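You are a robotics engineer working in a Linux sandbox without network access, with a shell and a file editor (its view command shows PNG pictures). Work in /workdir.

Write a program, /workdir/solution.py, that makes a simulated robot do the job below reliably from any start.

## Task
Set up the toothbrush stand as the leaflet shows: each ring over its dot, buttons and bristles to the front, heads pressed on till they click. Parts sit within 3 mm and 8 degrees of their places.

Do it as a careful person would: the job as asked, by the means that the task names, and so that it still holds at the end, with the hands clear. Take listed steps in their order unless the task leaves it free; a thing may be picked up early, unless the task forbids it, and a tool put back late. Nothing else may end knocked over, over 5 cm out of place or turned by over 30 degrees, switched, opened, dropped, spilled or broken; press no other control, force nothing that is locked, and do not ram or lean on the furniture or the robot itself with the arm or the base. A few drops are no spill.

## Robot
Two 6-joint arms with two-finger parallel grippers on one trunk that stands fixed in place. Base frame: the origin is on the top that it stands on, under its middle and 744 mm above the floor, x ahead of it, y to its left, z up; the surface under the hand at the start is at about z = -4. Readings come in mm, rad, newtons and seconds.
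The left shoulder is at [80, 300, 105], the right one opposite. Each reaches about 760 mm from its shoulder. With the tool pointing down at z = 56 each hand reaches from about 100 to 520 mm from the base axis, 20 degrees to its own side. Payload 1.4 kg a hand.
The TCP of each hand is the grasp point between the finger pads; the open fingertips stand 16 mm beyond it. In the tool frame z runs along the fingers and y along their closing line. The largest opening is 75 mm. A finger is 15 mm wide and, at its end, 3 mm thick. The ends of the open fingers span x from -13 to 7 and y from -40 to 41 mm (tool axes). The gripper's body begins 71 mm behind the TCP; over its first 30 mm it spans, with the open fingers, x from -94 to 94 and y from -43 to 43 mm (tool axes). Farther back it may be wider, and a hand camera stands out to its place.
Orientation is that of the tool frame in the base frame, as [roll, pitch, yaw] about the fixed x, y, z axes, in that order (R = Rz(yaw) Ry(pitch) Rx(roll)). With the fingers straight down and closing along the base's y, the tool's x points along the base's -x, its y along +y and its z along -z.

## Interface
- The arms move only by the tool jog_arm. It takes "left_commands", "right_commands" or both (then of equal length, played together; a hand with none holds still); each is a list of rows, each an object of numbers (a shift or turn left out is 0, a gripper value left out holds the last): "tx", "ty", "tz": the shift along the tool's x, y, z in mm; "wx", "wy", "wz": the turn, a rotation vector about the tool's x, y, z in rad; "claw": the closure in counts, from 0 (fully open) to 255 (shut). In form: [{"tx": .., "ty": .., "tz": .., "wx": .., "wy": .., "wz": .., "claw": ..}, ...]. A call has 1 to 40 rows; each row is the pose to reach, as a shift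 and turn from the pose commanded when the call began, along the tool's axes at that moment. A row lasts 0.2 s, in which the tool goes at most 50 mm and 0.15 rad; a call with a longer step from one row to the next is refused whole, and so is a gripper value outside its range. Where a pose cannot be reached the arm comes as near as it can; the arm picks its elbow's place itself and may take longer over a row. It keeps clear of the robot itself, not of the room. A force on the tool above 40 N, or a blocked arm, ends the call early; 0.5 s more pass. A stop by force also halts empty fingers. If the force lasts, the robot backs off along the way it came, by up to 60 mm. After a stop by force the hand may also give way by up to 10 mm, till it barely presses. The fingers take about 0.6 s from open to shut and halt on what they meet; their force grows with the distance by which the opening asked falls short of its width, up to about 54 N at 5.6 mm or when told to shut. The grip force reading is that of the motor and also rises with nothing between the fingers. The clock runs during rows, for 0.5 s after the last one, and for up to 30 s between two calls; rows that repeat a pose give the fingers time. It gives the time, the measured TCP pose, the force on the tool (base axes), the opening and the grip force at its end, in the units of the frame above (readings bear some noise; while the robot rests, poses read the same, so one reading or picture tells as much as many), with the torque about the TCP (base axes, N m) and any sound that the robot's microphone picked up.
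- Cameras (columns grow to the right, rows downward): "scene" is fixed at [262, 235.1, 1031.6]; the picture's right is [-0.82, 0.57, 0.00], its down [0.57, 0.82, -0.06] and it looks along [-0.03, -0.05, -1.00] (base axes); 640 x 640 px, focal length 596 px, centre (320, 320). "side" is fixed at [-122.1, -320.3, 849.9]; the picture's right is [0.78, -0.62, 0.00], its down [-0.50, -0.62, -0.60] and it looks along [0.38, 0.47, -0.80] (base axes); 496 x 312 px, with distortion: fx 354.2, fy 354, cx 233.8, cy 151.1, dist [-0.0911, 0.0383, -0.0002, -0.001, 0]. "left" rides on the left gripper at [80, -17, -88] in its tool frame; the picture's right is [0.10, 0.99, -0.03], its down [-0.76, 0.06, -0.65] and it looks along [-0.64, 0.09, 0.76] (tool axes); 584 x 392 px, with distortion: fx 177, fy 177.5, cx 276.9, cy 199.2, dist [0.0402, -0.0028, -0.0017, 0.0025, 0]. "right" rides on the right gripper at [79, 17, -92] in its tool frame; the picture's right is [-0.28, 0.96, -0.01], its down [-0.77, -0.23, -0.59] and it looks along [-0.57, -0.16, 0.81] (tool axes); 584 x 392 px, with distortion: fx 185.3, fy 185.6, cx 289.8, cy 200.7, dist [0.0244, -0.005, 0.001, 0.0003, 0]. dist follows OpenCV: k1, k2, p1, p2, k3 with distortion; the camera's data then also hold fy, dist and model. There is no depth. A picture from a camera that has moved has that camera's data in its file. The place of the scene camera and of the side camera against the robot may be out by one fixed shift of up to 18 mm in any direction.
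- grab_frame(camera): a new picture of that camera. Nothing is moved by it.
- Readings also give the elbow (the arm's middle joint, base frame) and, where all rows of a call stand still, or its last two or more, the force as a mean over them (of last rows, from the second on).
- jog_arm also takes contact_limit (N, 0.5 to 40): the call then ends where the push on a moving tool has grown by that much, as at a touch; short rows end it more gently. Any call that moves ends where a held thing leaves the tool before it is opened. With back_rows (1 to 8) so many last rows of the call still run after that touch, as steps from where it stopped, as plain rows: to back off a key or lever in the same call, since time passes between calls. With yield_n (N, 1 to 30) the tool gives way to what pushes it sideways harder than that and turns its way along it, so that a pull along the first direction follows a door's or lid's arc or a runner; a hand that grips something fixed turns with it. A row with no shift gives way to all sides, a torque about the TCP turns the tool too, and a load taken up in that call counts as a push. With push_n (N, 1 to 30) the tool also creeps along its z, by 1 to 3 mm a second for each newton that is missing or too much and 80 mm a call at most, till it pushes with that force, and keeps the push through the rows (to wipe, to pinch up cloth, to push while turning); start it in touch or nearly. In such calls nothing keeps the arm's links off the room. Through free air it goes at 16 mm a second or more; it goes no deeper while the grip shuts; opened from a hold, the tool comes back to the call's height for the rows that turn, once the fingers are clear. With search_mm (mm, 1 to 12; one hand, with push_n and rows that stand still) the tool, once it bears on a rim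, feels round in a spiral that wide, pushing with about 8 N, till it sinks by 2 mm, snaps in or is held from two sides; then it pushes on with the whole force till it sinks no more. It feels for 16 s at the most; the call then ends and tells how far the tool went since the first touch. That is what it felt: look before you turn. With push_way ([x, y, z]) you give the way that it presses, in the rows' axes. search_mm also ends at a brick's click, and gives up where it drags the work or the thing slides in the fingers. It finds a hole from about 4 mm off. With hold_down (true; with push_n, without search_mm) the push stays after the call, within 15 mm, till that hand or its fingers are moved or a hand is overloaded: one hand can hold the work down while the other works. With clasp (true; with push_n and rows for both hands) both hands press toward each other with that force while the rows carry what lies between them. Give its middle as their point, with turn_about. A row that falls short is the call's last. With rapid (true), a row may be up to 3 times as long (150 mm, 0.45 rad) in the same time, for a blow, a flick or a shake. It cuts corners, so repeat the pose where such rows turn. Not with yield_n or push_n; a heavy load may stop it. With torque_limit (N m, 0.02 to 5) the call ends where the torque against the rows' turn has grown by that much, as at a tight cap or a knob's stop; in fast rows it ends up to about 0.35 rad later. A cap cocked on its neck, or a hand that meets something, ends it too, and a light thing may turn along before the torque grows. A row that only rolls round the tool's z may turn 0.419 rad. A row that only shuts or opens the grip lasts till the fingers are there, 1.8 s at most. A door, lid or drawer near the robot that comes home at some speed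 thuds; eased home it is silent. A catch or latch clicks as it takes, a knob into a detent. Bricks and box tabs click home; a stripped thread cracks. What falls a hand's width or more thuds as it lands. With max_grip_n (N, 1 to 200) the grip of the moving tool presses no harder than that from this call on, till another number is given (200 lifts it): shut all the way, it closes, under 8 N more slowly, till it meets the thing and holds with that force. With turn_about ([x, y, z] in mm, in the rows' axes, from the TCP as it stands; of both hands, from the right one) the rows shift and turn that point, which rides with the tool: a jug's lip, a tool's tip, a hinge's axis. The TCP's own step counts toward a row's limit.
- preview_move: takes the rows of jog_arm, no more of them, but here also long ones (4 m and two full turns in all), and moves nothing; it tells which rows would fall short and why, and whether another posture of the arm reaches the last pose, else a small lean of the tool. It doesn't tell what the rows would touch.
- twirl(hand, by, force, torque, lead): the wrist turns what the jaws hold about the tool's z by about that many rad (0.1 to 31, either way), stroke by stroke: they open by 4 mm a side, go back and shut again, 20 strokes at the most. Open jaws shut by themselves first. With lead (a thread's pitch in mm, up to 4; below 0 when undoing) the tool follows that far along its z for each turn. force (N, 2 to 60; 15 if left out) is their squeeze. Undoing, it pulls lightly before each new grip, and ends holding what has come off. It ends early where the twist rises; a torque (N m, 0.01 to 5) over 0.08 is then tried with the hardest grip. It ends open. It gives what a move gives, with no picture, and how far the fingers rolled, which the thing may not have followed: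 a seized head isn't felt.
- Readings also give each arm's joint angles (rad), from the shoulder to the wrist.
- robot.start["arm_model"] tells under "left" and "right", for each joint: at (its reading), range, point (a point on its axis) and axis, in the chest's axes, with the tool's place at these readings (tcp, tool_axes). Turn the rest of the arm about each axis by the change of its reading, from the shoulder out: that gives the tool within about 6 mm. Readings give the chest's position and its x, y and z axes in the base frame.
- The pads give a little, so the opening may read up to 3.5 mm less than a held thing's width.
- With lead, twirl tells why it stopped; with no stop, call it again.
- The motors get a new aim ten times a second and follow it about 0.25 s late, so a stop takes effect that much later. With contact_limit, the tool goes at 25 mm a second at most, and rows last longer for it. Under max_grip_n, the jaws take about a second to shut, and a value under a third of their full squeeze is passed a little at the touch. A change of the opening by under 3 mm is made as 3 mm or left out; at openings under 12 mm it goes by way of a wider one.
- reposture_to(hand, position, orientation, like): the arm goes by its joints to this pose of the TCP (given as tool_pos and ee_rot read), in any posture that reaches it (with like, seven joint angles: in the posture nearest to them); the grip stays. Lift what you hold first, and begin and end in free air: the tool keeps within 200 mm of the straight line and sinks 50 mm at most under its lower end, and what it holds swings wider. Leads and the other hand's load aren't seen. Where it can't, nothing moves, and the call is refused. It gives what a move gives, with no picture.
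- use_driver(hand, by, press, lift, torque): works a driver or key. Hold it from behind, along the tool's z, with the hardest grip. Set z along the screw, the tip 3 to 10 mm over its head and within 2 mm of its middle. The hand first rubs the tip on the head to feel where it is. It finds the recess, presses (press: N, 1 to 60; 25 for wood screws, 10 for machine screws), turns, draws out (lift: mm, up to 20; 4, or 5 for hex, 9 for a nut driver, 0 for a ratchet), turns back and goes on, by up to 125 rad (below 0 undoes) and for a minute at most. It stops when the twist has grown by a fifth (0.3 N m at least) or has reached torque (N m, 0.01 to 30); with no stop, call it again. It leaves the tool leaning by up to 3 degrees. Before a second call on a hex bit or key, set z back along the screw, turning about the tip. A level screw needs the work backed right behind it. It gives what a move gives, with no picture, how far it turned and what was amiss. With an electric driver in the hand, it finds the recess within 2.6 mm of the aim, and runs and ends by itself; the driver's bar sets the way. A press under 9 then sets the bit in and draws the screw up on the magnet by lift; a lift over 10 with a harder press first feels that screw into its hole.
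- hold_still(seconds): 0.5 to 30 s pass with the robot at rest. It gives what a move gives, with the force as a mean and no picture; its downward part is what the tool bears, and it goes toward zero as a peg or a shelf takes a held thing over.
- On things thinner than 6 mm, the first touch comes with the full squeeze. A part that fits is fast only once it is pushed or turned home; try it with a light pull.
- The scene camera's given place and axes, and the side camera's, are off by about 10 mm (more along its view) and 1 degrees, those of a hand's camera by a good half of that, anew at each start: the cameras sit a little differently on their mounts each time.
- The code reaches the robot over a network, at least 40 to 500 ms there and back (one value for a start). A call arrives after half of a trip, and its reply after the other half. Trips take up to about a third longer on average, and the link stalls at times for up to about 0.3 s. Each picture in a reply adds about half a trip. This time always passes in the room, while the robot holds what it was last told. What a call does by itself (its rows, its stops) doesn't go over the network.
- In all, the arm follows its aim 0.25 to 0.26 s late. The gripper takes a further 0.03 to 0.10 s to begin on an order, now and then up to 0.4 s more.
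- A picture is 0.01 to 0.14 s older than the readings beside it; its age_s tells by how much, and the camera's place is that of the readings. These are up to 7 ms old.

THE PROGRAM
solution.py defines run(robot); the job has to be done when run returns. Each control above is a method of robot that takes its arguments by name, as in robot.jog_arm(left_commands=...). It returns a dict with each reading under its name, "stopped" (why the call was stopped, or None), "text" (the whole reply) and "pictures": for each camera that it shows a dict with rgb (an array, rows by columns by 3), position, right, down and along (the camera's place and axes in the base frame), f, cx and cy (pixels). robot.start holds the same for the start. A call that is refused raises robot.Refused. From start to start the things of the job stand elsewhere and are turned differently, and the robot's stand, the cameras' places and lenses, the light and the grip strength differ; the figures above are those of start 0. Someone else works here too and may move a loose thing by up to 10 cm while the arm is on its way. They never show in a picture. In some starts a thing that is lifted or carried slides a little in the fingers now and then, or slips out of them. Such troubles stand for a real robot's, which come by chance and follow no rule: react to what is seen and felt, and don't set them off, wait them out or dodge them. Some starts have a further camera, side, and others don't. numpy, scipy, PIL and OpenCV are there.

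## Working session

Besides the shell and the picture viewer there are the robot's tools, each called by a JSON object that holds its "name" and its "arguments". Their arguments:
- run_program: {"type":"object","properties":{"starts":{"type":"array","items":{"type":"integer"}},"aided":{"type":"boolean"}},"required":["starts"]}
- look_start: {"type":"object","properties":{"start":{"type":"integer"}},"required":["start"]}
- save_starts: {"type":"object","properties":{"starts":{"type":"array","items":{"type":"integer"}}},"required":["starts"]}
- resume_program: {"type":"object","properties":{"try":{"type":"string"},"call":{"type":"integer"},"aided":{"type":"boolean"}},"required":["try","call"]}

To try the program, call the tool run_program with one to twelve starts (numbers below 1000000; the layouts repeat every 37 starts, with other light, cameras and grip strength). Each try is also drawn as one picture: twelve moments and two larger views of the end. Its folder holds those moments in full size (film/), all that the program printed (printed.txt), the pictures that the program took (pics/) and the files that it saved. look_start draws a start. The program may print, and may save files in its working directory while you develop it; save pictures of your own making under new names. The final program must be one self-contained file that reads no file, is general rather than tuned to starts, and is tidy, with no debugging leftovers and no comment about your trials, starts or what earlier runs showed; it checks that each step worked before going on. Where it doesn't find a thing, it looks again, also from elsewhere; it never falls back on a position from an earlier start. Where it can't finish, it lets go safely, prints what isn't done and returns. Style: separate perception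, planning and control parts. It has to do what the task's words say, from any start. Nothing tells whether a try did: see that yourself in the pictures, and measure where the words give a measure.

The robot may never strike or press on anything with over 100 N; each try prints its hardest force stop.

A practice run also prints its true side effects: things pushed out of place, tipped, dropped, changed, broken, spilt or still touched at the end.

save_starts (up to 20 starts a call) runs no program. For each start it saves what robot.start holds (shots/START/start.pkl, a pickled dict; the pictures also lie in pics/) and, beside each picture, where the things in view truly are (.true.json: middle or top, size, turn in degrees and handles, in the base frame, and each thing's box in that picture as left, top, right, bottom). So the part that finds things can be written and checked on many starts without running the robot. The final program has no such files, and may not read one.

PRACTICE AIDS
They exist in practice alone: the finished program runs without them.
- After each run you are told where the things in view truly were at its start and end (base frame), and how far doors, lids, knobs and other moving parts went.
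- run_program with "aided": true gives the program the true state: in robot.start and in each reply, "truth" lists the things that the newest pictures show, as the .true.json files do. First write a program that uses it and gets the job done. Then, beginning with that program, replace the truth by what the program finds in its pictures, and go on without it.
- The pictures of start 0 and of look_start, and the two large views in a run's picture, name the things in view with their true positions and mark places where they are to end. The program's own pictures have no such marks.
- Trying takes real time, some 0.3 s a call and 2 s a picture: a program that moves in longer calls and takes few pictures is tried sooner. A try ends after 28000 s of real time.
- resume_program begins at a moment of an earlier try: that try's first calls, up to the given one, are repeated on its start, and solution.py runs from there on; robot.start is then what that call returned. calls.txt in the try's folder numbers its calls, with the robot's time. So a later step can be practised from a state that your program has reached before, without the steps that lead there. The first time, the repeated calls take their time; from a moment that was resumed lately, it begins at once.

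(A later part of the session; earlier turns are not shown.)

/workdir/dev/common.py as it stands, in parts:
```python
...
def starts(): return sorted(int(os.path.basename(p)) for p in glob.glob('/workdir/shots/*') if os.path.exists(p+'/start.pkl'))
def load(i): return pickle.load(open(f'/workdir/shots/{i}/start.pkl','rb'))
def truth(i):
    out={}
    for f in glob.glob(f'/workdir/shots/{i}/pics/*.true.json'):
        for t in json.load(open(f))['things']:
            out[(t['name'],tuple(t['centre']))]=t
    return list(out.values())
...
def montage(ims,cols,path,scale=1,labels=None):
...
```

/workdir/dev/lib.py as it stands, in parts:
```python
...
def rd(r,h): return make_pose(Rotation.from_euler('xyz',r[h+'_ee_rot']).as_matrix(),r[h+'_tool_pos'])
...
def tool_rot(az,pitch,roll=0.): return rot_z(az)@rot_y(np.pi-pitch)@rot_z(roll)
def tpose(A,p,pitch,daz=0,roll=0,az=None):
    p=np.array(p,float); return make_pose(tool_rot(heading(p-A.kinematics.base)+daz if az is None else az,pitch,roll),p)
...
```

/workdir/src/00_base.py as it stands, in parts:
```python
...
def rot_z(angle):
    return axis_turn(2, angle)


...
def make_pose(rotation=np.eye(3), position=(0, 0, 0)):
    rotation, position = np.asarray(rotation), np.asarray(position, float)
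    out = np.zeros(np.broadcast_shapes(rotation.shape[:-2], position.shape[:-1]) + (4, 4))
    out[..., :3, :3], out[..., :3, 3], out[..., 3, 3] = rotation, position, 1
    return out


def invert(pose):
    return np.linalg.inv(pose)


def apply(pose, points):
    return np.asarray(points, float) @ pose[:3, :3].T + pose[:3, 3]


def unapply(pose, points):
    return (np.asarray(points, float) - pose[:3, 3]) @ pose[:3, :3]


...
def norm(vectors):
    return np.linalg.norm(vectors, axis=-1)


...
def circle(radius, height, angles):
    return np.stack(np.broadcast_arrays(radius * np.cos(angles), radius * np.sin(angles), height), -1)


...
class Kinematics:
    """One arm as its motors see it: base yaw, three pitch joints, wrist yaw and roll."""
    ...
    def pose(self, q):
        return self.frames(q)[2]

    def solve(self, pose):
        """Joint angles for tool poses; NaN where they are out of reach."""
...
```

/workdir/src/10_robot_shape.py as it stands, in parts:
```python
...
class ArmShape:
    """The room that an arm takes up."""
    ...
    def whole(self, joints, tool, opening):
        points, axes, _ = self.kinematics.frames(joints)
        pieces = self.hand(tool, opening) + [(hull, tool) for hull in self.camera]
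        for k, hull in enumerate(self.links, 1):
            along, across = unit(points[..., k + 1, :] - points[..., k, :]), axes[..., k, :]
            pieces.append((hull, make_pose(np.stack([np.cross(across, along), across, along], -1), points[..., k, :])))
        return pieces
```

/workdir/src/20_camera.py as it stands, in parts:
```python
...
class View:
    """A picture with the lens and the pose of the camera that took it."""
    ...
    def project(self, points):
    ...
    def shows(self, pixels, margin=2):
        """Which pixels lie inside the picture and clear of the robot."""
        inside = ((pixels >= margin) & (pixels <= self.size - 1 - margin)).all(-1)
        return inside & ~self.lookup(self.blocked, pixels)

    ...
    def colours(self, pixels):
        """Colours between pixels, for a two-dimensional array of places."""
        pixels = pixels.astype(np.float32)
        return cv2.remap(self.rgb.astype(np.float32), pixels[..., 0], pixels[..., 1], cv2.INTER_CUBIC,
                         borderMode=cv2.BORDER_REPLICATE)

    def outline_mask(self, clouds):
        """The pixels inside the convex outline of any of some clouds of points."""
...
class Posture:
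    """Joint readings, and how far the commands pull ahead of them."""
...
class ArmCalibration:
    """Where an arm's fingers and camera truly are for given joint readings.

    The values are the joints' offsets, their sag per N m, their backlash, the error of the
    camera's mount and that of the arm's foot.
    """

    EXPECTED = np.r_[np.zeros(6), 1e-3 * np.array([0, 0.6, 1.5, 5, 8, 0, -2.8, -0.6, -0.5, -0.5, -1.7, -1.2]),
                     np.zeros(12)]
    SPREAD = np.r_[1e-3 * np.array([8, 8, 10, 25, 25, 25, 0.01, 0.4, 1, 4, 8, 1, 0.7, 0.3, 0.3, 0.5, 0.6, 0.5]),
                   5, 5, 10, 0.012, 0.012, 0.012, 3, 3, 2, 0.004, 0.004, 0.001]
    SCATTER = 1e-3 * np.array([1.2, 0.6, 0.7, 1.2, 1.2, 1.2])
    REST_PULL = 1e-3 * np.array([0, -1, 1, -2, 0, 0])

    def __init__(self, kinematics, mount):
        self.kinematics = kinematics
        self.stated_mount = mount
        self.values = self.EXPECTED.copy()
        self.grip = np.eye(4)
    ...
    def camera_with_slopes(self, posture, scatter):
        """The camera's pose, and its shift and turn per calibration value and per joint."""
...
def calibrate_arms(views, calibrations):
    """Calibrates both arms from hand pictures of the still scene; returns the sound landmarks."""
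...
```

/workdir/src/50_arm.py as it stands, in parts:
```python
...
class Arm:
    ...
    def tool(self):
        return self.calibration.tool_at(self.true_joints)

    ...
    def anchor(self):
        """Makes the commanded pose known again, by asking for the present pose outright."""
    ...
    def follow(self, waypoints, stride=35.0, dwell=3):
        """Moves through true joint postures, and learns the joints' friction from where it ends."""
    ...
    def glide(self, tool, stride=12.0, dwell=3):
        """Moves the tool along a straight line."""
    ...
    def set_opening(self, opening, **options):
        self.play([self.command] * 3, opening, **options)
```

View /workdir/pics/a.png

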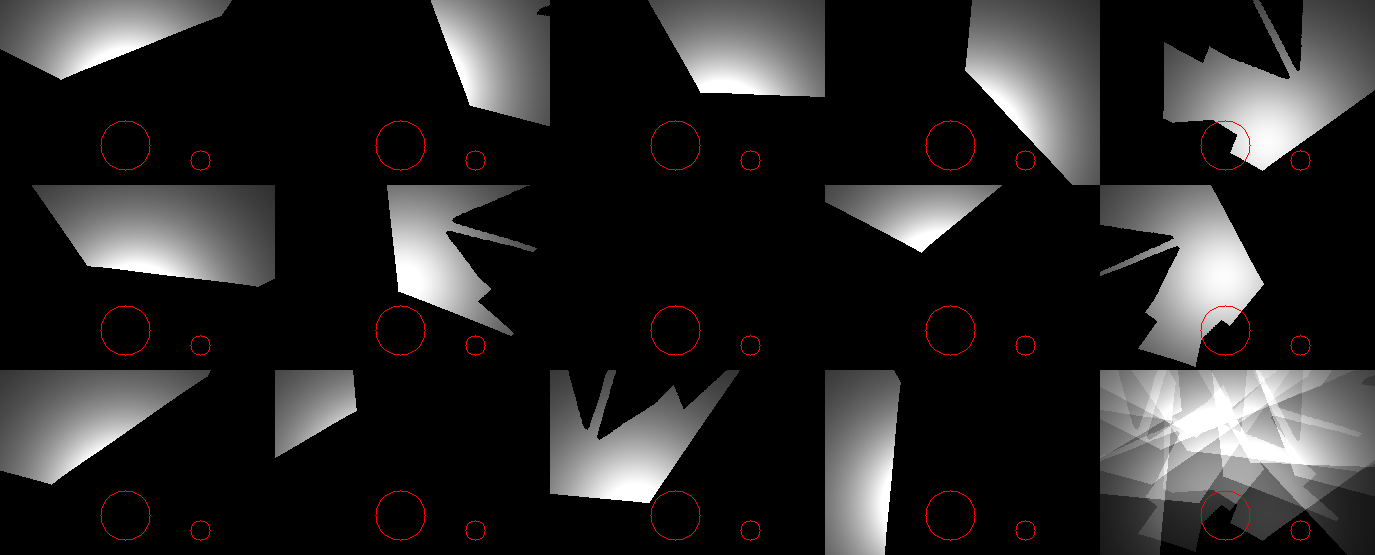

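```bash
cd /workdir/dev && cat > t13.py <<'E'
from lib import *
s=load(1); h='left'; k=Kinematics(s,h); mount=invert(rd(s,h))@View(h,s['pictures'][h]).pose; sh=ArmShape(k,mount); v=View(h,s['pictures'][h])
rng=np.random.default_rng(0); cal=ArmCalibration(k,mount)
X,Y=np.meshgrid(np.arange(580,-50,-30.),np.arange(720,-60,-30.),indexing='ij'); G=np.stack([X,Y,0*X+10],-1); rr=norm(G[...,:2]-k.base[:2]); W=((rr>95)&(rr<580))*np.where(Y>560,0.5,1)
leaf=np.array([[520+.45*z,y,z] for y in np.linspace(-400,500,10) for z in (20,120,220)])
pool=[]
while len(pool)<2500:
    q=np.round(rng.uniform([-1.5,-.7,.9,.6,-1.1,-1.8],[1.5,.3,2.1,1.4,1.1,1.8]),1); T=k.pose(q)
    pcs=sh.whole(q,T,10); C=np.vstack([apply(P,hl.corners) for hl,P in pcs[:8]])
    if not(215<C[:,2].min()<300 and C[:,0].max()<420 and C[:,1].min()>-20 and norm(C[:,:2]).min()>110 and C[:,1].max()<600 and C[:,0].min()>0): continue
    v.pose=T@mount; v.blocked=v.outline_mask([apply(P,hl.rim) for hl,P in pcs[:6]+pcs[8:]]); sees=lambda G:v.shows(v.project(G),10)&(unapply(v.pose,G)[...,2]>50)
    c=sees(G)*np.clip(350/norm(G-v.eye),0,1)**2; f=sees(leaf).mean()
    cam,bv,bj=cal.camera_with_slopes(Posture(q,rng.choice([-.01,.01],6)),np.zeros(6)); e=cam[:3,3]
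    sim=np.zeros((6,7)); sim[:6,:6]=np.eye(6); sim[:3,3:6]=np.cross(np.eye(3),e).T; sim[:3,6]=e
    J=np.hstack([bv,sim]); Cn=bj@np.diag(cal.SCATTER**2)@bj.T+np.diag([.5]*3+[.001]*3)**2/max(f,.01)**2
    pool.append((q,c,J.T@np.linalg.inv(Cn)@J,f))
P0=np.diag(1/np.r_[cal.SPREAD,[100]*3,[1]*4]**2)
E=[]
for az,r,z,p,d in[(0,300,20,.3,0),(-.8,400,200,.6,.4),(.5,350,100,.4,-.8),(-.4,250,160,.4,1)]:
    q=k.solve(make_pose(tool_rot(az+d,p),np.r_[k.base[:2]+circle(r,0,az)[:2],z])); c0=ArmCalibration(k,np.eye(4)); _,bv,_=c0.camera_with_slopes(Posture(q,np.zeros(6)),np.zeros(6)); bv[:,18:24]=0
    e=k.pose(q)[:3,3]; sim=np.zeros((6,7)); sim[:6,:6]=np.eye(6); sim[:3,3:6]=np.cross(np.eye(3),e).T; sim[:3,6]=e
    E.append(np.hstack([bv,sim])*np.array([1,1,1,100,100,100])[:,None])
E=np.vstack(E)/2
def cost(S,parts=False):
    cov=sum(pool[i][1] for i in S); a=(W/(0.5+cov)).sum()/W.sum(); b=np.sqrt(np.trace(E@np.linalg.solve(P0+sum(pool[i][2] for i in S),E.T)))
    return (a,b) if parts else a*3+b
N=14; S=list(range(N))
for it in range(3):
    for j in range(N): S[j]=min((i for i in range(len(pool)) if i not in S[:j]+S[j+1:]),key=lambda i:cost(S[:j]+[i]+S[j+1:]))
    print(cost(S,True))
# order as a short tour
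Q=[pool[i][0] for i in S]; best=None
for t in range(3000):
    o=list(rng.permutation(N)); L=lambda o:sum(np.abs((Q[a]-Q[b])*[1.5,1,1,1,1,1]).max() for a,b in zip(o,o[1:]))+np.abs(Q[o[0]][[0,4,5]]).max()
    if t<20:
        imp=True
        while imp:
            imp=False
            for a in range(N):
                for b in range(a+2,N+1):
                    n=o[:a]+o[a:b][::-1]+o[b:]
                    if L(n)<L(o)-1e-9: o=n; imp=True
        if best is None or L(o)<L(best): best=o
for i in best: print(tuple(Q[i].tolist()),round(pool[S[i]][3],2),k.pose(Q[i])[:3,3])
ims=[np.dstack([pool[S[i]][1]*255]*3).astype(np.uint8) for i in best]+[np.dstack([np.clip(sum(pool[i][1] for i in S)/5,0,1)*255]*3).astype(np.uint8)]
montage(ims,5,'a.png',scale=8)
E
time python t13.py
```

```text
(np.float64(0.2696631314410994), np.float64(1.710402803382227))
(np.float64(0.2675521373152324), np.float64(1.6976445668895543))
(np.float64(0.274949930171327), np.float64(1.6643108833839495))
(0.9, -0.0, 1.5, 1.3, 0.8, 1.4) 0.87 [333.07 500.78 235.71]
(0.2, -0.7, 1.9, 1.3, 0.9, 0.1) 0.9 [212.37 200.7  280.78]
(0.8, -0.4, 1.8, 1.3, 0.3, -0.8) 0.1 [267.52 399.76 233.98]
(0.9, -0.2, 1.7, 1.3, 0.5, -0.8) 0.13 [297.92 426.93 237.93]
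(1.2, -0.4, 1.7, 1.3, 0.2, -1.1) 0.0 [212.93 496.04 265.09]
(1.2, -0.7, 2.1, 1.3, 1.0, -1.7) 0.43 [263.29 371.7  295.4 ]
(0.8, -0.2, 1.8, 1.4, 0.7, -1.7) 0.1 [330.92 377.23 246.26]
(0.6, -0.2, 1.8, 1.2, 0.9, -1.8) 0.4 [372.87 323.9  284.65]
(-0.0, -0.5, 2.0, 1.3, 0.7, -1.5) 0.33 [248.53 159.24 250.14]
(-0.2, -0.1, 1.7, 1.4, 0.9, -0.8) 0.47 [257.09 107.06 265.3 ]
(-0.6, 0.2, 1.2, 1.3, 0.3, -0.8) 0.73 [321.85  24.69 249.57]
(-0.6, -0.1, 1.6, 1.2, -0.6, -1.7) 0.33 [373.04 155.82 234.27]
(-1.2, -0.6, 1.6, 1.4, -0.6, -0.5) 0.87 [191.73 172.04 315.34]
(-0.9, -0.3, 1.9, 1.3, -1.0, 1.7) 0.8 [327.6  225.64 288.18]
real	0m17.227s
user	0m17.162s
sys	0m0.120s
```

View /workdir/pics/a.png

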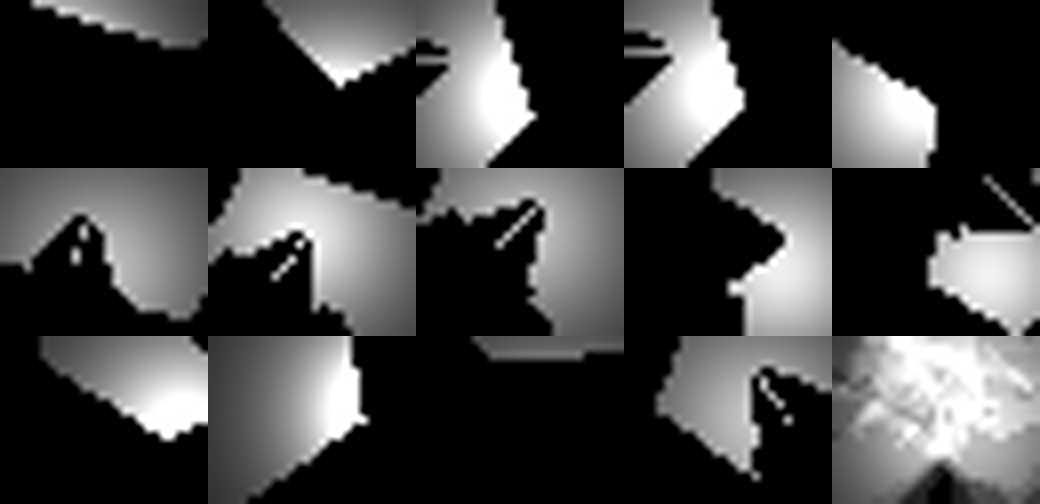

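```bash
cd /workdir
cat > solution.py <<'E'
import sys; sys.path.insert(0,'/workdir/dev')
import lib; from lib import *
lib.debug=lambda *a:None
TOUR=[(0,-.1,1.4,1.3,0,0),(-.5,-.5,1.7,1.4,0,0),(-1,-.4,1.7,1.3,-.4,.6),(-.9,-.3,1.9,1.3,-1,1.7),(-.4,-.2,1.7,1.3,-.6,1.3),(.4,-.4,1.8,1.3,-.5,1),(.6,0,1.4,1.3,.5,1.2),(.2,-.7,1.9,1.3,.9,.1),
(-.9,0,1.35,1.2,0,0),(-.6,.2,1.2,1.3,.3,-.8),(-.2,-.1,1.7,1.4,.9,-.8),(0,-.5,2,1.3,.7,-1.5),(.6,-.2,1.8,1.2,.9,-1.8),(1.2,-.7,2.1,1.3,1,-1.7),(.7,-.3,1.7,1.3,.4,-.8),(1.2,-.4,1.7,1.3,.2,-1)]
PARK=(.9,-.6,1.7,1.3,0,0)
def run(robot):
    AA=[Arm(robot,h) for h in HANDS]; out=[]
    M={'left':np.ones(6),'right':np.array([-1,1,1,1,-1,-1])}
    for A in AA:
        p=A.tool[:3,3]; A.glide(tpose(A,[p[0],p[1],255],0.55),stride=20); A.anchor(); A.set_opening(14)
    AA[1].follow([PARK*M['right']])
    for A,B in (AA,AA[::-1]):
        for q in TOUR:
            A.follow([q*M[A.hand]],stride=45); r=robot.grab_frame(camera=A.hand)
            out.append(dict(name=A.hand,pic=r['pictures'][A.hand],command=A.command,opening=A.opening,other=(B.joints,B.command,B.opening),truth=r.get('truth'),force=A.force,read=A.joints))
        A.follow([PARK*M[A.hand]],stride=45)
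    for n in ('scene','side'):
        if n in robot.start['pictures']:
            r=robot.grab_frame(camera=n); out.append(dict(name=n,pic=r['pictures'][n],truth=r.get('truth')))
    pickle.dump((dict(robot.start),out),open('survey.pkl','wb'))
    print([A.drag*1e3 for A in AA][0].round().tolist(), np.abs([o['force'] for o in out if 'force' in o]).max(0))
E
cp solution.py dev/collect.py
```

```text
(no output)
```

{"name": "run_program", "arguments": {"starts": [1,3,13], "aided": true}}

```text
start 1: the program crashed; ended at 89 s after 53 calls; force stops 0; side effects: none; picture: runs/011_start1/film.png
truly, at the start (base frame, mm): toothbrush handle middle [136.0, 474.0, 78.0], turned 79.0 degrees; pink ring middle [232.0, 404.0, 8.0], turned 146.0 degrees; brush cover middle [126.0, -64.0, 8.0], turned -10.0 degrees; toothbrush handle middle [206.0, 492.0, 78.0], turned -111.0 degrees; teal ring middle [150.0, 363.0, 8.0], turned 141.0 degrees; brush cover middle [245.0, -196.0, 8.0], turned -86.0 degrees; toothbrush handle middle [276.0, 510.0, 78.0], turned 144.0 degrees; yellow ring middle [298.0, 402.0, 8.0], turned -159.0 degrees; brush cover middle [465.0, 46.0, 17.0], turned 176.0 degrees; mint rinsing cup middle [393.0, 217.0, 41.0], turned -118.0 degrees; mint rinsing cup middle [416.0, 148.0, 41.0], turned 122.0 degrees; brush head middle [277.0, -100.0, 39.0], turned -120.0 degrees; brush head middle [364.0, -77.0, 39.0], turned -99.0 degrees; brush head middle [429.0, -63.0, 39.0], turned -61.0 degrees; blue pyjama shorts middle [430.0, -331.0, 28.0], its own corners (two of the hem, then the upper outer ends) [[432.0, -379.0, -4.0], [545.0, -344.0, -4.0], [531.0, -235.0, 0.0], [380.0, -247.0, -2.0]], the middle of its top edge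 [499.0, -291.0, -4.0], 19% lying open; toothbrush work board middle [412.0, 232.0, 6.0], turned -76.0 degrees
truly, at the end (base frame, mm): toothbrush handle middle [136.0, 474.0, 78.0], turned 79.0 degrees; pink ring middle [232.0, 404.0, 8.0], turned 146.0 degrees; brush cover middle [126.0, -64.0, 8.0], turned -10.0 degrees; toothbrush handle middle [206.0, 492.0, 78.0], turned -111.0 degrees; teal ring middle [150.0, 363.0, 8.0], turned 141.0 degrees; brush cover middle [245.0, -196.0, 8.0], turned -86.0 degrees; toothbrush handle middle [276.0, 510.0, 78.0], turned 144.0 degrees; yellow ring middle [298.0, 402.0, 8.0], turned -159.0 degrees; brush cover middle [465.0, 46.0, 17.0], turned 176.0 degrees; mint rinsing cup middle [393.0, 217.0, 41.0], turned -118.0 degrees; mint rinsing cup middle [416.0, 148.0, 41.0], turned 122.0 degrees; brush head middle [277.0, -100.0, 39.0], turned -120.0 degrees; brush head middle [364.0, -77.0, 39.0], turned -99.0 degrees; brush head middle [429.0, -63.0, 39.0], turned -61.0 degrees; blue pyjama shorts middle [429.0, -331.0, 26.0], its own corners (two of the hem, then the upper outer ends) [[432.0, -379.0, -4.0], [545.0, -344.0, -4.0], [531.0, -235.0, -1.0], [380.0, -248.0, -2.0]], the middle of its top edge [499.0, -290.0, -4.0], 19% lying open; orange coupling middle [156.0, 659.0, 12.0], turned -85.0 degrees
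Traceback (most recent call last):
  File "solution.py", line 15, in run
    A.follow([q*M[A.hand]],stride=45); r=robot.grab_frame(camera=A.hand)
    ~~~~~~~~^^^^^^^^^^^^^^^^^^^^^^^^^
  File "/workdir/src/50_arm.py", line 121, in follow
    raise Trouble(f"the {self.hand} arm was stopped: {self.reading['stopped']}")
lib.Trouble: the right arm was stopped: stopped in row 8 (right hand): the arm was blocked (forearm on something outside); the commanded pose is now the measured one

start 3: the program ran to its end; ended at 111 s after 75 calls; force stops 0; side effects: none; picture: runs/011_start3/film.png
truly, at the start (base frame, mm): toothbrush handle middle [333.0, 419.0, 84.0], turned 61.0 degrees; pink ring middle [456.0, 266.0, 12.0], turned 169.0 degrees; brush cover middle [127.0, 36.0, 13.0], turned -157.0 degrees; toothbrush handle middle [406.0, 405.0, 84.0], turned -29.0 degrees; teal ring middle [323.0, 343.0, 12.0], turned 54.0 degrees; brush cover middle [373.0, -145.0, 22.0], turned 144.0 degrees; toothbrush handle middle [479.0, 392.0, 84.0], turned -12.0 degrees; yellow ring middle [363.0, 315.0, 12.0], turned 145.0 degrees; brush cover middle [415.0, -102.0, 22.0], turned 93.0 degrees; mint rinsing cup middle [202.0, 328.0, 23.0], turned 125.0 degrees; mint rinsing cup middle [431.0, -2.0, 47.0], turned 5.0 degrees; brush head middle [234.0, -204.0, 44.0], turned -117.0 degrees; brush head middle [318.0, -203.0, 44.0], turned -86.0 degrees; brush head middle [375.0, -228.0, 44.0], turned -112.0 degrees; blue pyjama shorts middle [266.0, -444.0, 32.0], its own corners (two of the hem, then the upper outer ends) [[247.0, -489.0, 0.0], [364.0, -505.0, 0.0], [397.0, -400.0, 3.0], [255.0, -348.0, 2.0]], the middle of its top edge [345.0, -437.0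, 0.0], 19% lying open; toothbrush stand middle [321.0, 104.0, 28.0], turned -100.0 degrees
truly, at the end (base frame, mm): toothbrush handle middle [333.0, 419.0, 84.0], turned 61.0 degrees; pink ring middle [456.0, 266.0, 12.0], turned 169.0 degrees; brush cover middle [127.0, 36.0, 13.0], turned -157.0 degrees; toothbrush handle middle [406.0, 405.0, 84.0], turned -29.0 degrees; teal ring middle [323.0, 343.0, 12.0], turned 54.0 degrees; brush cover middle [373.0, -145.0, 22.0], turned 144.0 degrees; toothbrush handle middle [479.0, 392.0, 84.0], turned -12.0 degrees; yellow ring middle [363.0, 315.0, 12.0], turned 145.0 degrees; brush cover middle [415.0, -102.0, 22.0], turned 93.0 degrees; mint rinsing cup middle [202.0, 328.0, 23.0], turned 125.0 degrees; mint rinsing cup middle [431.0, -2.0, 47.0], turned 5.0 degrees; brush head middle [234.0, -204.0, 44.0], turned -117.0 degrees; brush head middle [318.0, -203.0, 44.0], turned -86.0 degrees; brush head middle [375.0, -228.0, 44.0], turned -112.0 degrees; blue pyjama shorts middle [266.0, -444.0, 32.0], its own corners (two of the hem, then the upper outer ends) [[247.0, -489.0, 0.0], [364.0, -505.0, 0.0], [397.0, -400.0, 3.0], [255.0, -348.0, 2.0]], the middle of its top edge [345.0, -437.0, 0.0], 19% lying open; green coupling middle [341.0, 586.0, 16.0], turned -110.0 degrees
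[[11.0, 8.0, 12.0, 9.0, 20.0, 14.0], [-4.0, -7.0, -16.0, -14.0, -8.0, -10.0]] [1.7  1.16 1.57]

start 13: the program ran to its end; ended at 114 s after 75 calls; force stops 0; side effects: none; picture: runs/011_start13/film.png
truly, at the start (base frame, mm): toothbrush handle middle [218.0, -30.0, 72.0], turned 36.0 degrees; pink ring middle [258.0, -124.0, 3.0], turned 161.0 degrees; brush cover middle [31.0, -455.0, 3.0], turned 65.0 degrees; toothbrush handle middle [289.0, -39.0, 72.0], turned 37.0 degrees; teal ring middle [357.0, -148.0, 3.0], turned -153.0 degrees; brush cover middle [75.0, -692.0, 3.0], turned 101.0 degrees; toothbrush handle middle [360.0, -47.0, 72.0], turned 38.0 degrees; yellow ring middle [200.0, -111.0, 3.0], turned 73.0 degrees; brush cover middle [351.0, -588.0, 12.0], turned -53.0 degrees; mint rinsing cup middle [379.0, -354.0, 36.0], turned -99.0 degrees; mint rinsing cup middle [300.0, -532.0, 36.0], turned 129.0 degrees; brush head middle [147.0, -643.0, 34.0], turned -96.0 degrees; brush head middle [204.0, -654.0, 34.0], turned -44.0 degrees; brush head middle [280.0, -666.0, 34.0], turned -120.0 degrees; dosing pump middle [484.0, 376.0, 54.0], turned -97.0 degrees; toothbrush work board middle [387.0, -353.0, 1.0], turned -97.0 degrees
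truly, at the end (base frame, mm): toothbrush handle middle [218.0, -30.0, 72.0], turned 36.0 degrees; pink ring middle [258.0, -124.0, 3.0], turned 161.0 degrees; brush cover middle [31.0, -455.0, 3.0], turned 65.0 degrees; toothbrush handle middle [289.0, -39.0, 72.0], turned 37.0 degrees; teal ring middle [357.0, -148.0, 3.0], turned -153.0 degrees; brush cover middle [75.0, -692.0, 3.0], turned 101.0 degrees; toothbrush handle middle [360.0, -47.0, 72.0], turned 38.0 degrees; yellow ring middle [200.0, -111.0, 3.0], turned 73.0 degrees; brush cover middle [351.0, -588.0, 12.0], turned -53.0 degrees; mint rinsing cup middle [379.0, -354.0, 36.0], turned -99.0 degrees; mint rinsing cup middle [300.0, -532.0, 36.0], turned 129.0 degrees; brush head middle [147.0, -643.0, 34.0], turned -96.0 degrees; brush head middle [204.0, -654.0, 34.0], turned -44.0 degrees; brush head middle [280.0, -666.0, 34.0], turned -120.0 degrees; toothbrush stand middle [226.0, -334.0, 18.0], turned -97.0 degrees; blue coupling middle [296.0, 256.0, 7.0], turned -95.0 degrees
[[5.0, 8.0, 14.0, 5.0, 13.0, 7.0], [-5.0, -5.0, -16.0, -12.0, -10.0, -9.0]] [1.77 1.11 1.88]
```

```bash
ls /workdir/runs; df -h /workdir | tail -1; du -sh /workdir/runs/*start13
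```

```text
003_start0
004_start0
005_start0
005_start2
006_start0
007_start0
008_start0
009_start0
010_start0
011_start1
011_start13
011_start3
/dev/vda        252G  2.0G   80G   3% /
42M	/workdir/runs/011_start13
```

```bash
cd /workdir; tail -14 runs/011_start1/calls.txt; ls runs/011_start1/film
```

```text
40 68.1 s jog_arm
41 70.8 s jog_arm
42 71.0 s grab_frame
43 73.4 s jog_arm
44 73.6 s grab_frame
45 76.7 s jog_arm
46 76.8 s grab_frame
47 80.5 s jog_arm
48 80.7 s grab_frame
49 83.5 s jog_arm
50 83.7 s grab_frame
51 86.7 s jog_arm
52 87.0 s grab_frame
53 89.4 s jog_arm
00_0s.png
01_7s.png
02_18s.png
03_24s.png
04_31s.png
05_43s.png
06_50s.png
07_62s.png
08_68s.png
09_73s.png
10_87s.png
11_89s.png
```

View /workdir/runs/011_start1/film.png

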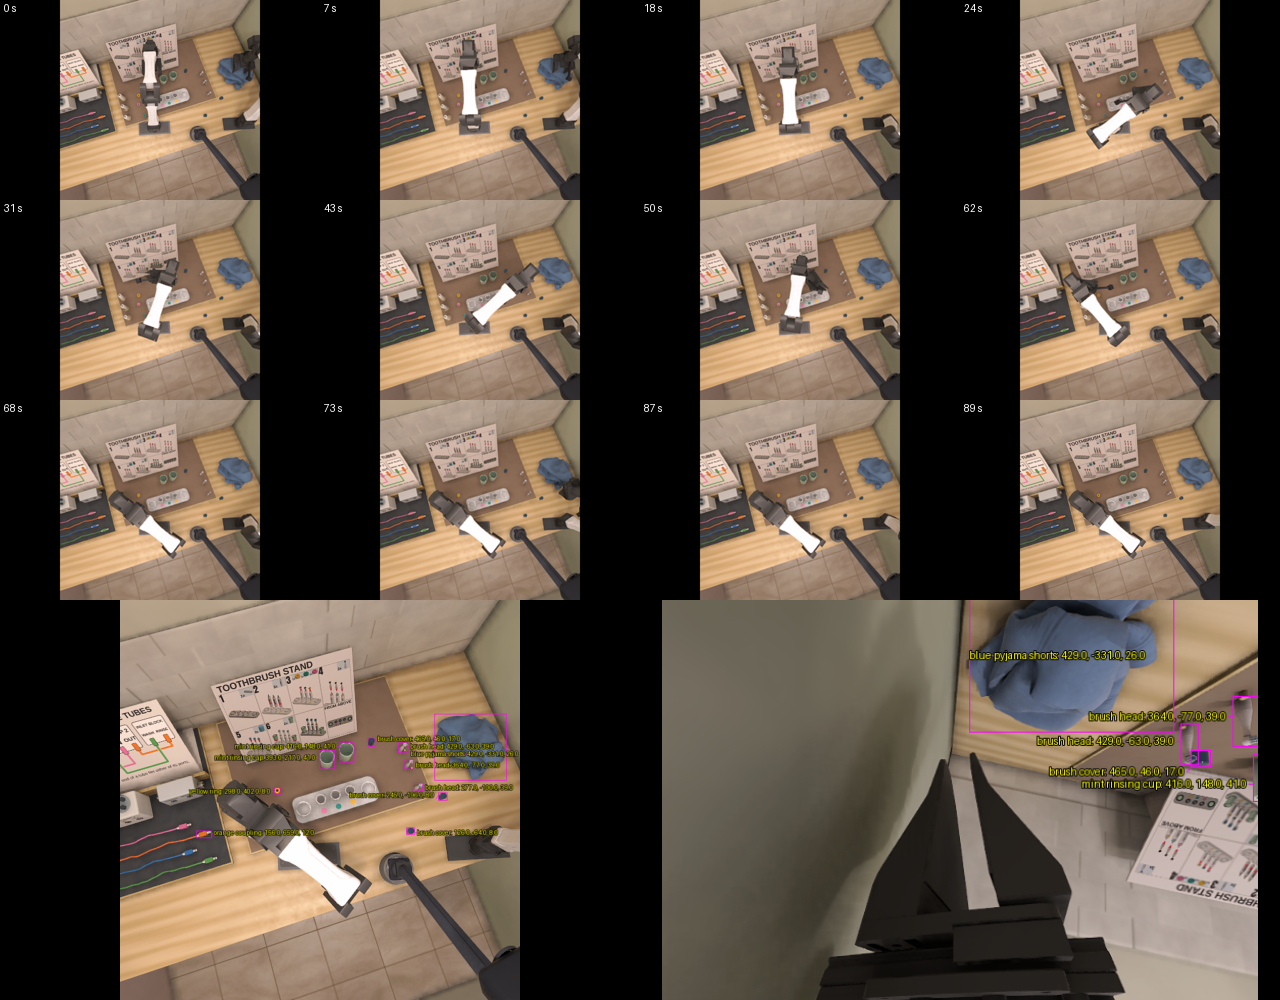

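```bash
cd /workdir
cd dev && cat >> lib.py <<'E'
def loadsurvey(run):
    s,out=pickle.load(open(f'/workdir/runs/{run}/survey.pkl','rb')); cal={};sh={};V=[];F=[];tru={}
    for h in HANDS: cal[h]=ArmCalibration(Kinematics(s,h),invert(rd(s,h))@View(h,s['pictures'][h]).pose); sh[h]=ArmShape(cal[h].kinematics,cal[h].stated_mount)
    for e in out:
        v=View(e['name'],e['pic']); v.truth=e['truth']
        if v.name not in HANDS: F.append(v); continue
        c=cal[v.name]; o=HANDS[1-HANDS.index(v.name)]; q=c.kinematics.solve(v.pose@invert(c.stated_mount)); v.posture=Posture(q,e['command']-q); v.opening=e['opening']; v.other=e['other']
        pcs=sh[v.name].whole(q,c.kinematics.pose(q),e['opening']); qo=e['other'][0]
        v.blocked=ndimage.binary_dilation(v.outline_mask([apply(P,h.rim) for h,P in pcs[:6]+pcs[8:]+sh[o].whole(qo,cal[o].kinematics.pose(qo),e['other'][2])]),iterations=12); V.append(v)
    return s,V,F,cal,sh
E
cat > t14.py <<'E'
from lib import *
import time
for i in starts():
    s=load(i); H=sorted(t['centre'] for t in truth(i) if t['name'].endswith('handle'))
    if abs(s['left_tool_pos'][1]-294)>10 or abs(s['right_tool_pos'][1]+294)>10: print(i,s['left_tool_pos'],s['left_ee_rot'],s['right_tool_pos'],s['right_ee_rot'],H)
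ims=[]
for run,c,yaw in(('011_start3',(321,104),-100),('011_start13',(226,-334),-97)):
    s,V,F,cal,sh=loadsurvey(run); t=time.time(); X=calibrate_arms(V,cal); print(time.time()-t)
    for h in HANDS: print(cal[h].values[:18]*1e3,cal[h].values[18:21],cal[h].values[24:27])
    S=make_pose(rot_z(np.radians(yaw)),[*c,0]); x,y=np.meshgrid(np.arange(-1100,800,2.),np.arange(600,-400,-2.)); G=apply(S,np.stack([x,y,0*x],-1))
    A=np.array([np.where((v.shows(v.project(G))&(unapply(v.pose,G)[...,2]>0))[...,None],v.colours(v.project(G)),np.nan) for v in V+F]); im=np.nan_to_num(np.nanmedian(A,0)).clip(0,255).astype(np.uint8)
    for p in unapply(S,X):
        if p[2]>20: cv2.circle(im,(int((p[0]+1100)/2),int((600-p[1])/2)),1,(255,0,0) if p[2]>200 else (0,255,0) if p[2]>100 else (0,0,255),-1)
    im[::50,::5]=0; im[::5,::50]=0; ims.append(im)
montage(ims,1,'a.png',scale=1.5)
E
python t14.py 2>&1 | grep -v Warn
```

```text
  A=np.array([np.where((v.shows(v.project(G))&(unapply(v.pose,G)[...,2]>0))[...,None],v.colours(v.project(G)),np.nan) for v in V+F]); im=np.nan_to_num(np.nanmedian(A,0)).clip(0,255).astype(np.uint8)
4 [387.3, 219.7, 124.3] [-3.133, -0.014, 3.135] [397.2, -293.9, 121.6] [3.129, -0.024, 3.136] [[269.0, 348.0, 79.0], [338.0, 337.0, 79.0], [406.0, 326.0, 79.0]]
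5 [185.4, 628.7, 120.1] [3.109, 0.005, -3.124] [397.7, -294.3, 121.6] [3.129, -0.022, 3.138] [[327.0, 415.0, 78.0], [399.0, 403.0, 78.0], [470.0, 390.0, 78.0]]
6 [397.0, 294.2, 113.9] [-3.131, -0.014, -3.138] [259.8, -476.0, 121.7] [-3.138, -0.009, 3.126] [[249.0, 176.0, 75.0], [319.0, 180.0, 75.0], [389.0, 185.0, 75.0]]
8 [398.8, 295.0, 121.5] [-3.133, -0.003, -3.135] [233.6, -499.0, 121.9] [-3.14, -0.012, 3.129] [[254.0, 168.0, 78.0], [327.0, 158.0, 78.0], [400.0, 149.0, 78.0]]
12 [186.0, 630.8, 105.9] [3.138, -0.009, -3.123] [398.0, -294.8, 121.5] [3.129, -0.021, 3.136] [[145.0, 451.0, 76.0], [214.0, 464.0, 76.0], [284.0, 476.0, 76.0]]
24 [397.3, 294.2, 113.9] [-3.13, -0.012, -3.135] [216.4, -510.6, 121.8] [3.14, -0.016, 3.126] [[220.0, 115.0, 80.0], [294.0, 123.0, 80.0], [368.0, 131.0, 80.0]]
25 [189.2, 622.2, 117.1] [3.142, 0.014, -3.131] [397.6, -294.8, 121.6] [3.129, -0.024, 3.138] [[186.0, 455.0, 85.0], [260.0, 465.0, 85.0], [334.0, 475.0, 85.0]]
29 [396.8, 294.3, 111.2] [-3.13, -0.016, -3.136] [273.0, -461.1, 122.2] [-3.138, -0.01, 3.122] [[283.0, 199.0, 78.0], [357.0, 188.0, 78.0], [431.0, 178.0, 78.0]]
34 [397.2, 294.0, 113.8] [-3.131, -0.014, -3.14] [250.9, -484.2, 121.8] [-3.14, -0.012, 3.128] [[231.0, 148.0, 78.0], [301.0, 155.0, 78.0], [371.0, 163.0, 78.0]]
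35 [397.7, 294.6, 113.6] [-3.133, -0.012, -3.138] [271.1, -463.1, 122.1] [-3.138, -0.01, 3.126] [[294.0, 213.0, 80.0], [363.0, 196.0, 80.0], [432.0, 180.0, 80.0]]
calibration 628 3122 0.22664570155418068 [1.05 0.19 0.34 0.72 0.89 0.58]
2.4719247817993164
[ -0.44   8.26 -13.58  10.72  28.23 -94.91   0.     1.11   1.05   5.34  14.18  -0.02  -3.2   -0.5   -0.45  -0.51  -0.67  -1.06] [ 1.85  2.81 17.92] [-1.96  2.   -0.36]
[ -7.94   6.81   3.82  37.29  21.53 -33.41   0.     0.92   2.1    4.2   15.92  -0.03  -3.05  -0.75  -0.73  -0.58  -1.12  -1.46] [ -3.87 -10.34   4.27] [ 1.96 -2.    0.36]
calibration 1036 5242 0.23673425112990826 [1.08 0.4  0.47 0.57 0.61 0.59]
2.932649850845337
[  0.39   4.26 -13.43   2.8   -4.22 -32.96   0.     0.82   1.47   2.73  12.83   0.07  -2.35  -0.3   -0.52  -0.36  -1.23  -1.37] [1.73 5.69 6.9 ] [-0.97  1.2  -0.11]
[ -4.52   8.73 -12.1    1.12 -21.23 -21.36   0.     0.99   1.34   3.92  14.5   -0.01  -1.93  -0.74  -0.52  -0.64  -0.84  -1.23] [-5.66  4.78  2.76] [ 0.97 -1.2   0.11]
```

View /workdir/pics/a.png

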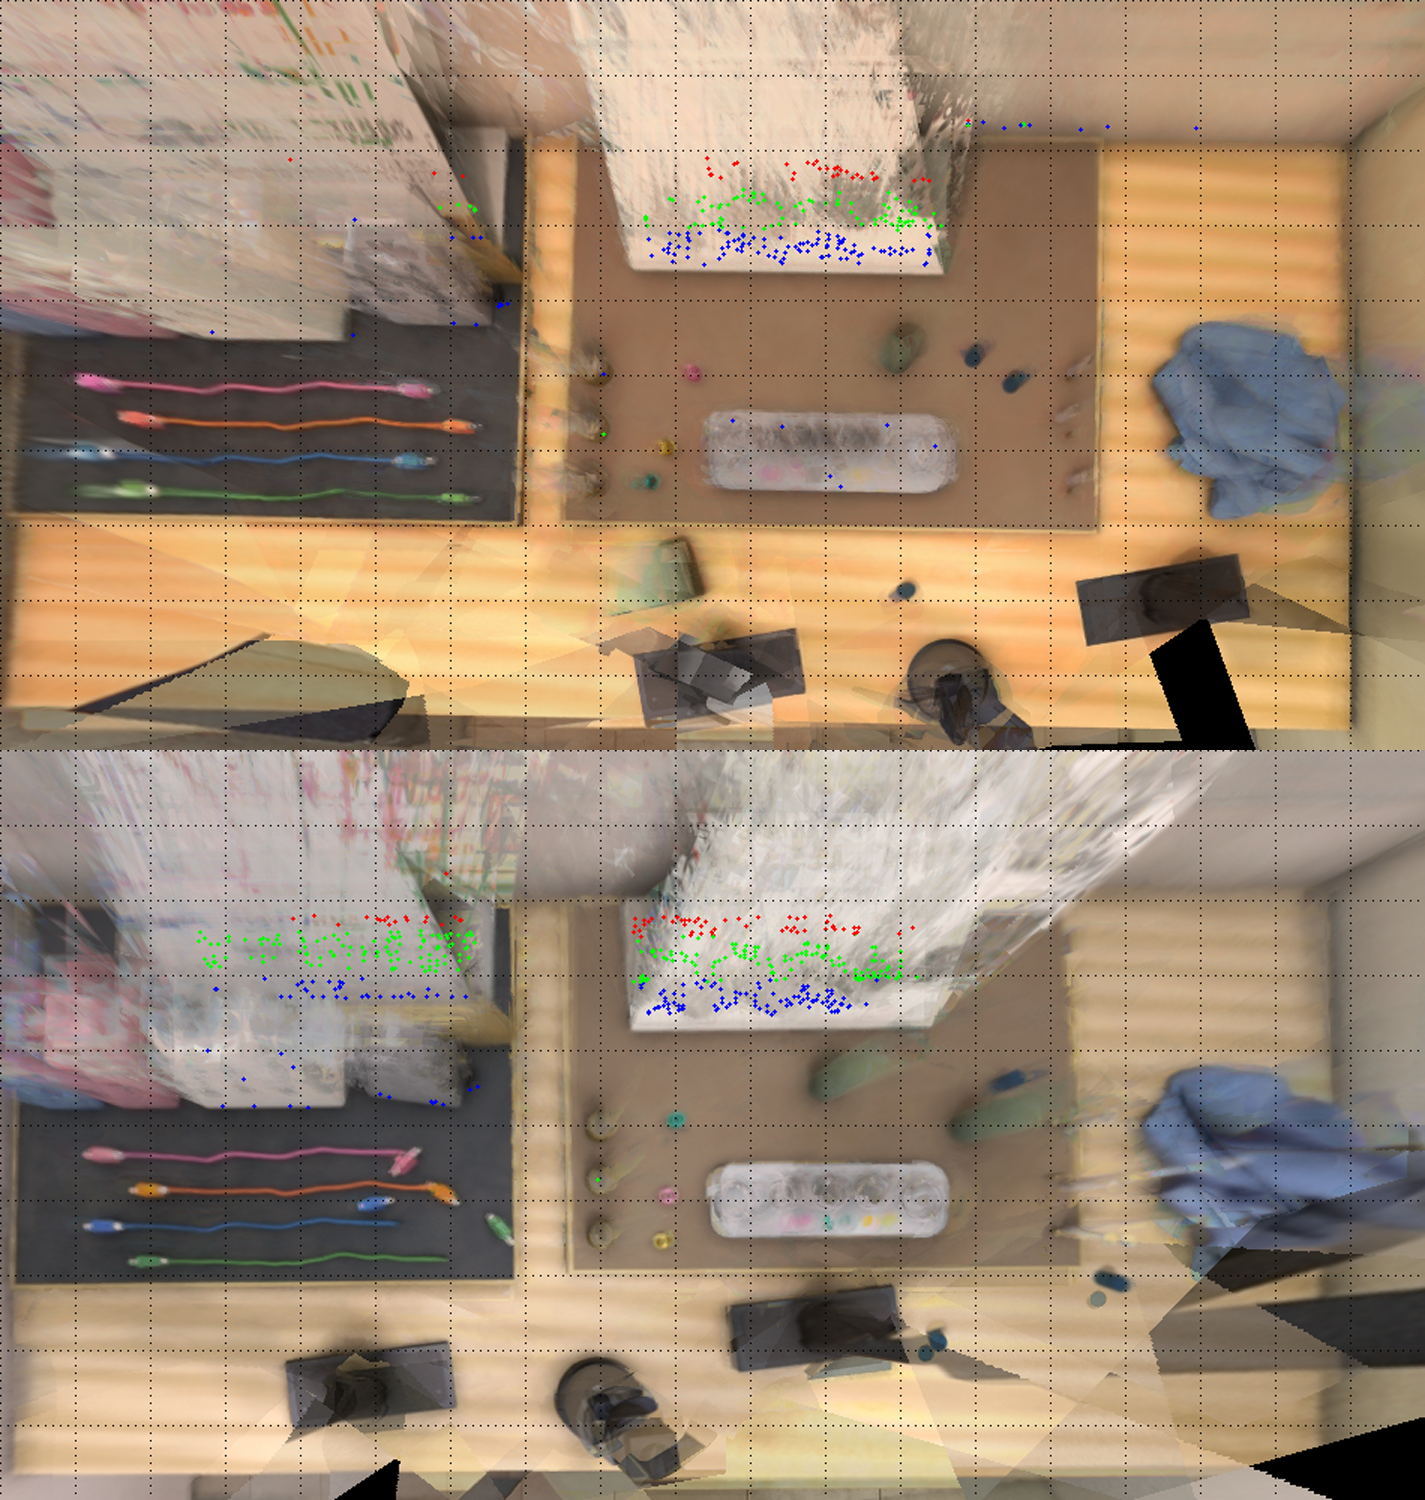

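```bash
cd /workdir
python - <<'E'
p='src/20_camera.py'; s=open(p).read()
s=s.replace("[0, 0.6, 1.5, 5, 8, 0, -2.8, -0.6, -0.5, -0.5, -1.7, -1.2]","[0, 0.9, 1.4, 4.5, 16, 0, -2.7, -0.6, -0.5, -0.5, -1.1, -1.2]").replace("[8, 8, 10, 25, 25, 25, 0.01, 0.4, 1, 4, 8, 1, 0.7, 0.3, 0.3, 0.5, 0.6, 0.5]","[12, 10, 12, 35, 35, 50, 0.01, 0.4, 1, 3, 6, 1, 0.7, 0.3, 0.3, 0.4, 0.6, 0.5]").replace("5, 5, 10, 0.012","6, 6, 11, 0.012")
open(p,'w').write(s)
E
cd dev; cat > t15.py <<'E'
from lib import *
s=load(1); h='left'; k=Kinematics(s,h); mount=invert(rd(s,h))@View(h,s['pictures'][h]).pose; sh=ArmShape(k,mount)
TOUR=[(0,-.1,1.4,1.3,0,0),(-.4,-.5,1.7,1.4,0,0),(-1,-.2,1.6,1.3,-.4,.6),(-.9,-.3,1.9,1.3,-1,1.7),(-.4,-.2,1.7,1.3,-.6,1.3),(-.1,-.5,1.9,1.3,-.4,1),(.1,0,1.5,1.3,.6,1.2),(.2,-.7,1.9,1.3,.9,.1),
(-.9,0,1.35,1.2,0,0),(-.6,.2,1.2,1.3,.3,-.8),(-.2,-.1,1.7,1.4,.9,-.8),(0,-.5,2,1.3,.7,-1.5),(.25,-.2,1.8,1.3,.8,-1.8),(.2,-.3,1.7,1.3,.3,-.9),(0,-.6,1.7,1.3,0,0),(1.2,-.7,2.1,1.3,1,-1.7),(.7,-.1,1.6,1.3,.5,-.8),(1.2,-.4,1.7,1.3,.2,-1),(1.5,-.1,1.7,1.3,.7,-1.3),(.7,-.4,1.8,1.3,-.5,1),(0,-.6,1.7,1.3,0,0)]
def ext(q):
    C=[apply(P,hl.corners) for hl,P in sh.whole(q,k.pose(q),14)]; A=np.vstack(C); return np.array([A[:,0].max(),A[:,1].min(),A[:,1].max(),np.vstack(C[:8])[:,2].min(),norm(A[:,:2]).min()])
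for a,b in zip(TOUR,TOUR[1:]):
    E=np.array([ext(q) for q in np.linspace(a,b,15)]); print(b,E[-1].round(),np.r_[E[:,0].max(),E[:,1].min(),E[:,2].max(),E[:,3:].min(0)].round())
E
python t15.py
```

```text
(-0.4, -0.5, 1.7, 1.4, 0, 0) [296. 167. 401. 237. 256.] [416. 167. 401. 237. 256.]
(-1, -0.2, 1.6, 1.3, -0.4, 0.6) [291.  38. 387. 233. 159.] [309.  38. 410. 231. 159.]
(-0.9, -0.3, 1.9, 1.3, -1, 1.7) [347.  84. 408. 229. 190.] [347.  38. 408. 229. 159.]
(-0.4, -0.2, 1.7, 1.3, -0.6, 1.3) [366. 159. 383. 242. 256.] [366.  84. 408. 229. 190.]
(-0.1, -0.5, 1.9, 1.3, -0.4, 1) [320. 232. 439. 216. 263.] [366. 159. 439. 216. 256.]
(0.1, 0, 1.5, 1.3, 0.6, 1.2) [430. 215. 419. 203. 259.] [430. 215. 441. 197. 253.]
(0.2, -0.7, 1.9, 1.3, 0.9, 0.1) [271. 182. 369. 257. 240.] [430. 182. 419. 203. 239.]
(-0.9, 0, 1.35, 1.2, 0, 0) [336. -31. 342. 241. 197.] [350. -31. 383. 241. 197.]
(-0.6, 0.2, 1.2, 1.3, 0.3, -0.8) [410.   8. 349. 230. 192.] [410. -31. 349. 229. 170.]
(-0.2, -0.1, 1.7, 1.4, 0.9, -0.8) [368.  88. 352. 232. 226.] [410.   8. 352. 230. 192.]
(0, -0.5, 2, 1.3, 0.7, -1.5) [300. 136. 348. 218. 236.] [368.  88. 355. 218. 221.]
(0.25, -0.2, 1.8, 1.3, 0.8, -1.8) [371. 203. 413. 226. 239.] [371. 136. 413. 218. 236.]
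(0.2, -0.3, 1.7, 1.3, 0.3, -0.9) [366. 178. 391. 226. 238.] [371. 172. 413. 226. 238.]
(0, -0.6, 1.7, 1.3, 0, 0) [289. 256. 344. 266. 263.] [366. 178. 391. 226. 238.]
(1.2, -0.7, 2.1, 1.3, 1, -1.7) [282.  97. 460. 232. 101.] [293.  97. 460. 232. 101.]
(0.7, -0.1, 1.6, 1.3, 0.5, -0.8) [359. 237. 522. 223. 243.] [359.  97. 522. 223. 101.]
(1.2, -0.4, 1.7, 1.3, 0.2, -1) [259. 163. 566. 243. 171.] [359. 163. 566. 223. 171.]
(1.5, -0.1, 1.7, 1.3, 0.7, -1.3) [235. 251. 634. 222. 257.] [264. 163. 634. 222. 171.]
(0.7, -0.4, 1.8, 1.3, -0.5, 1) [256. 182. 541. 237. 183.] [259. 182. 634. 181. 183.]
(0, -0.6, 1.7, 1.3, 0, 0) [289. 256. 344. 266. 263.] [301. 182. 541. 236. 183.]
```

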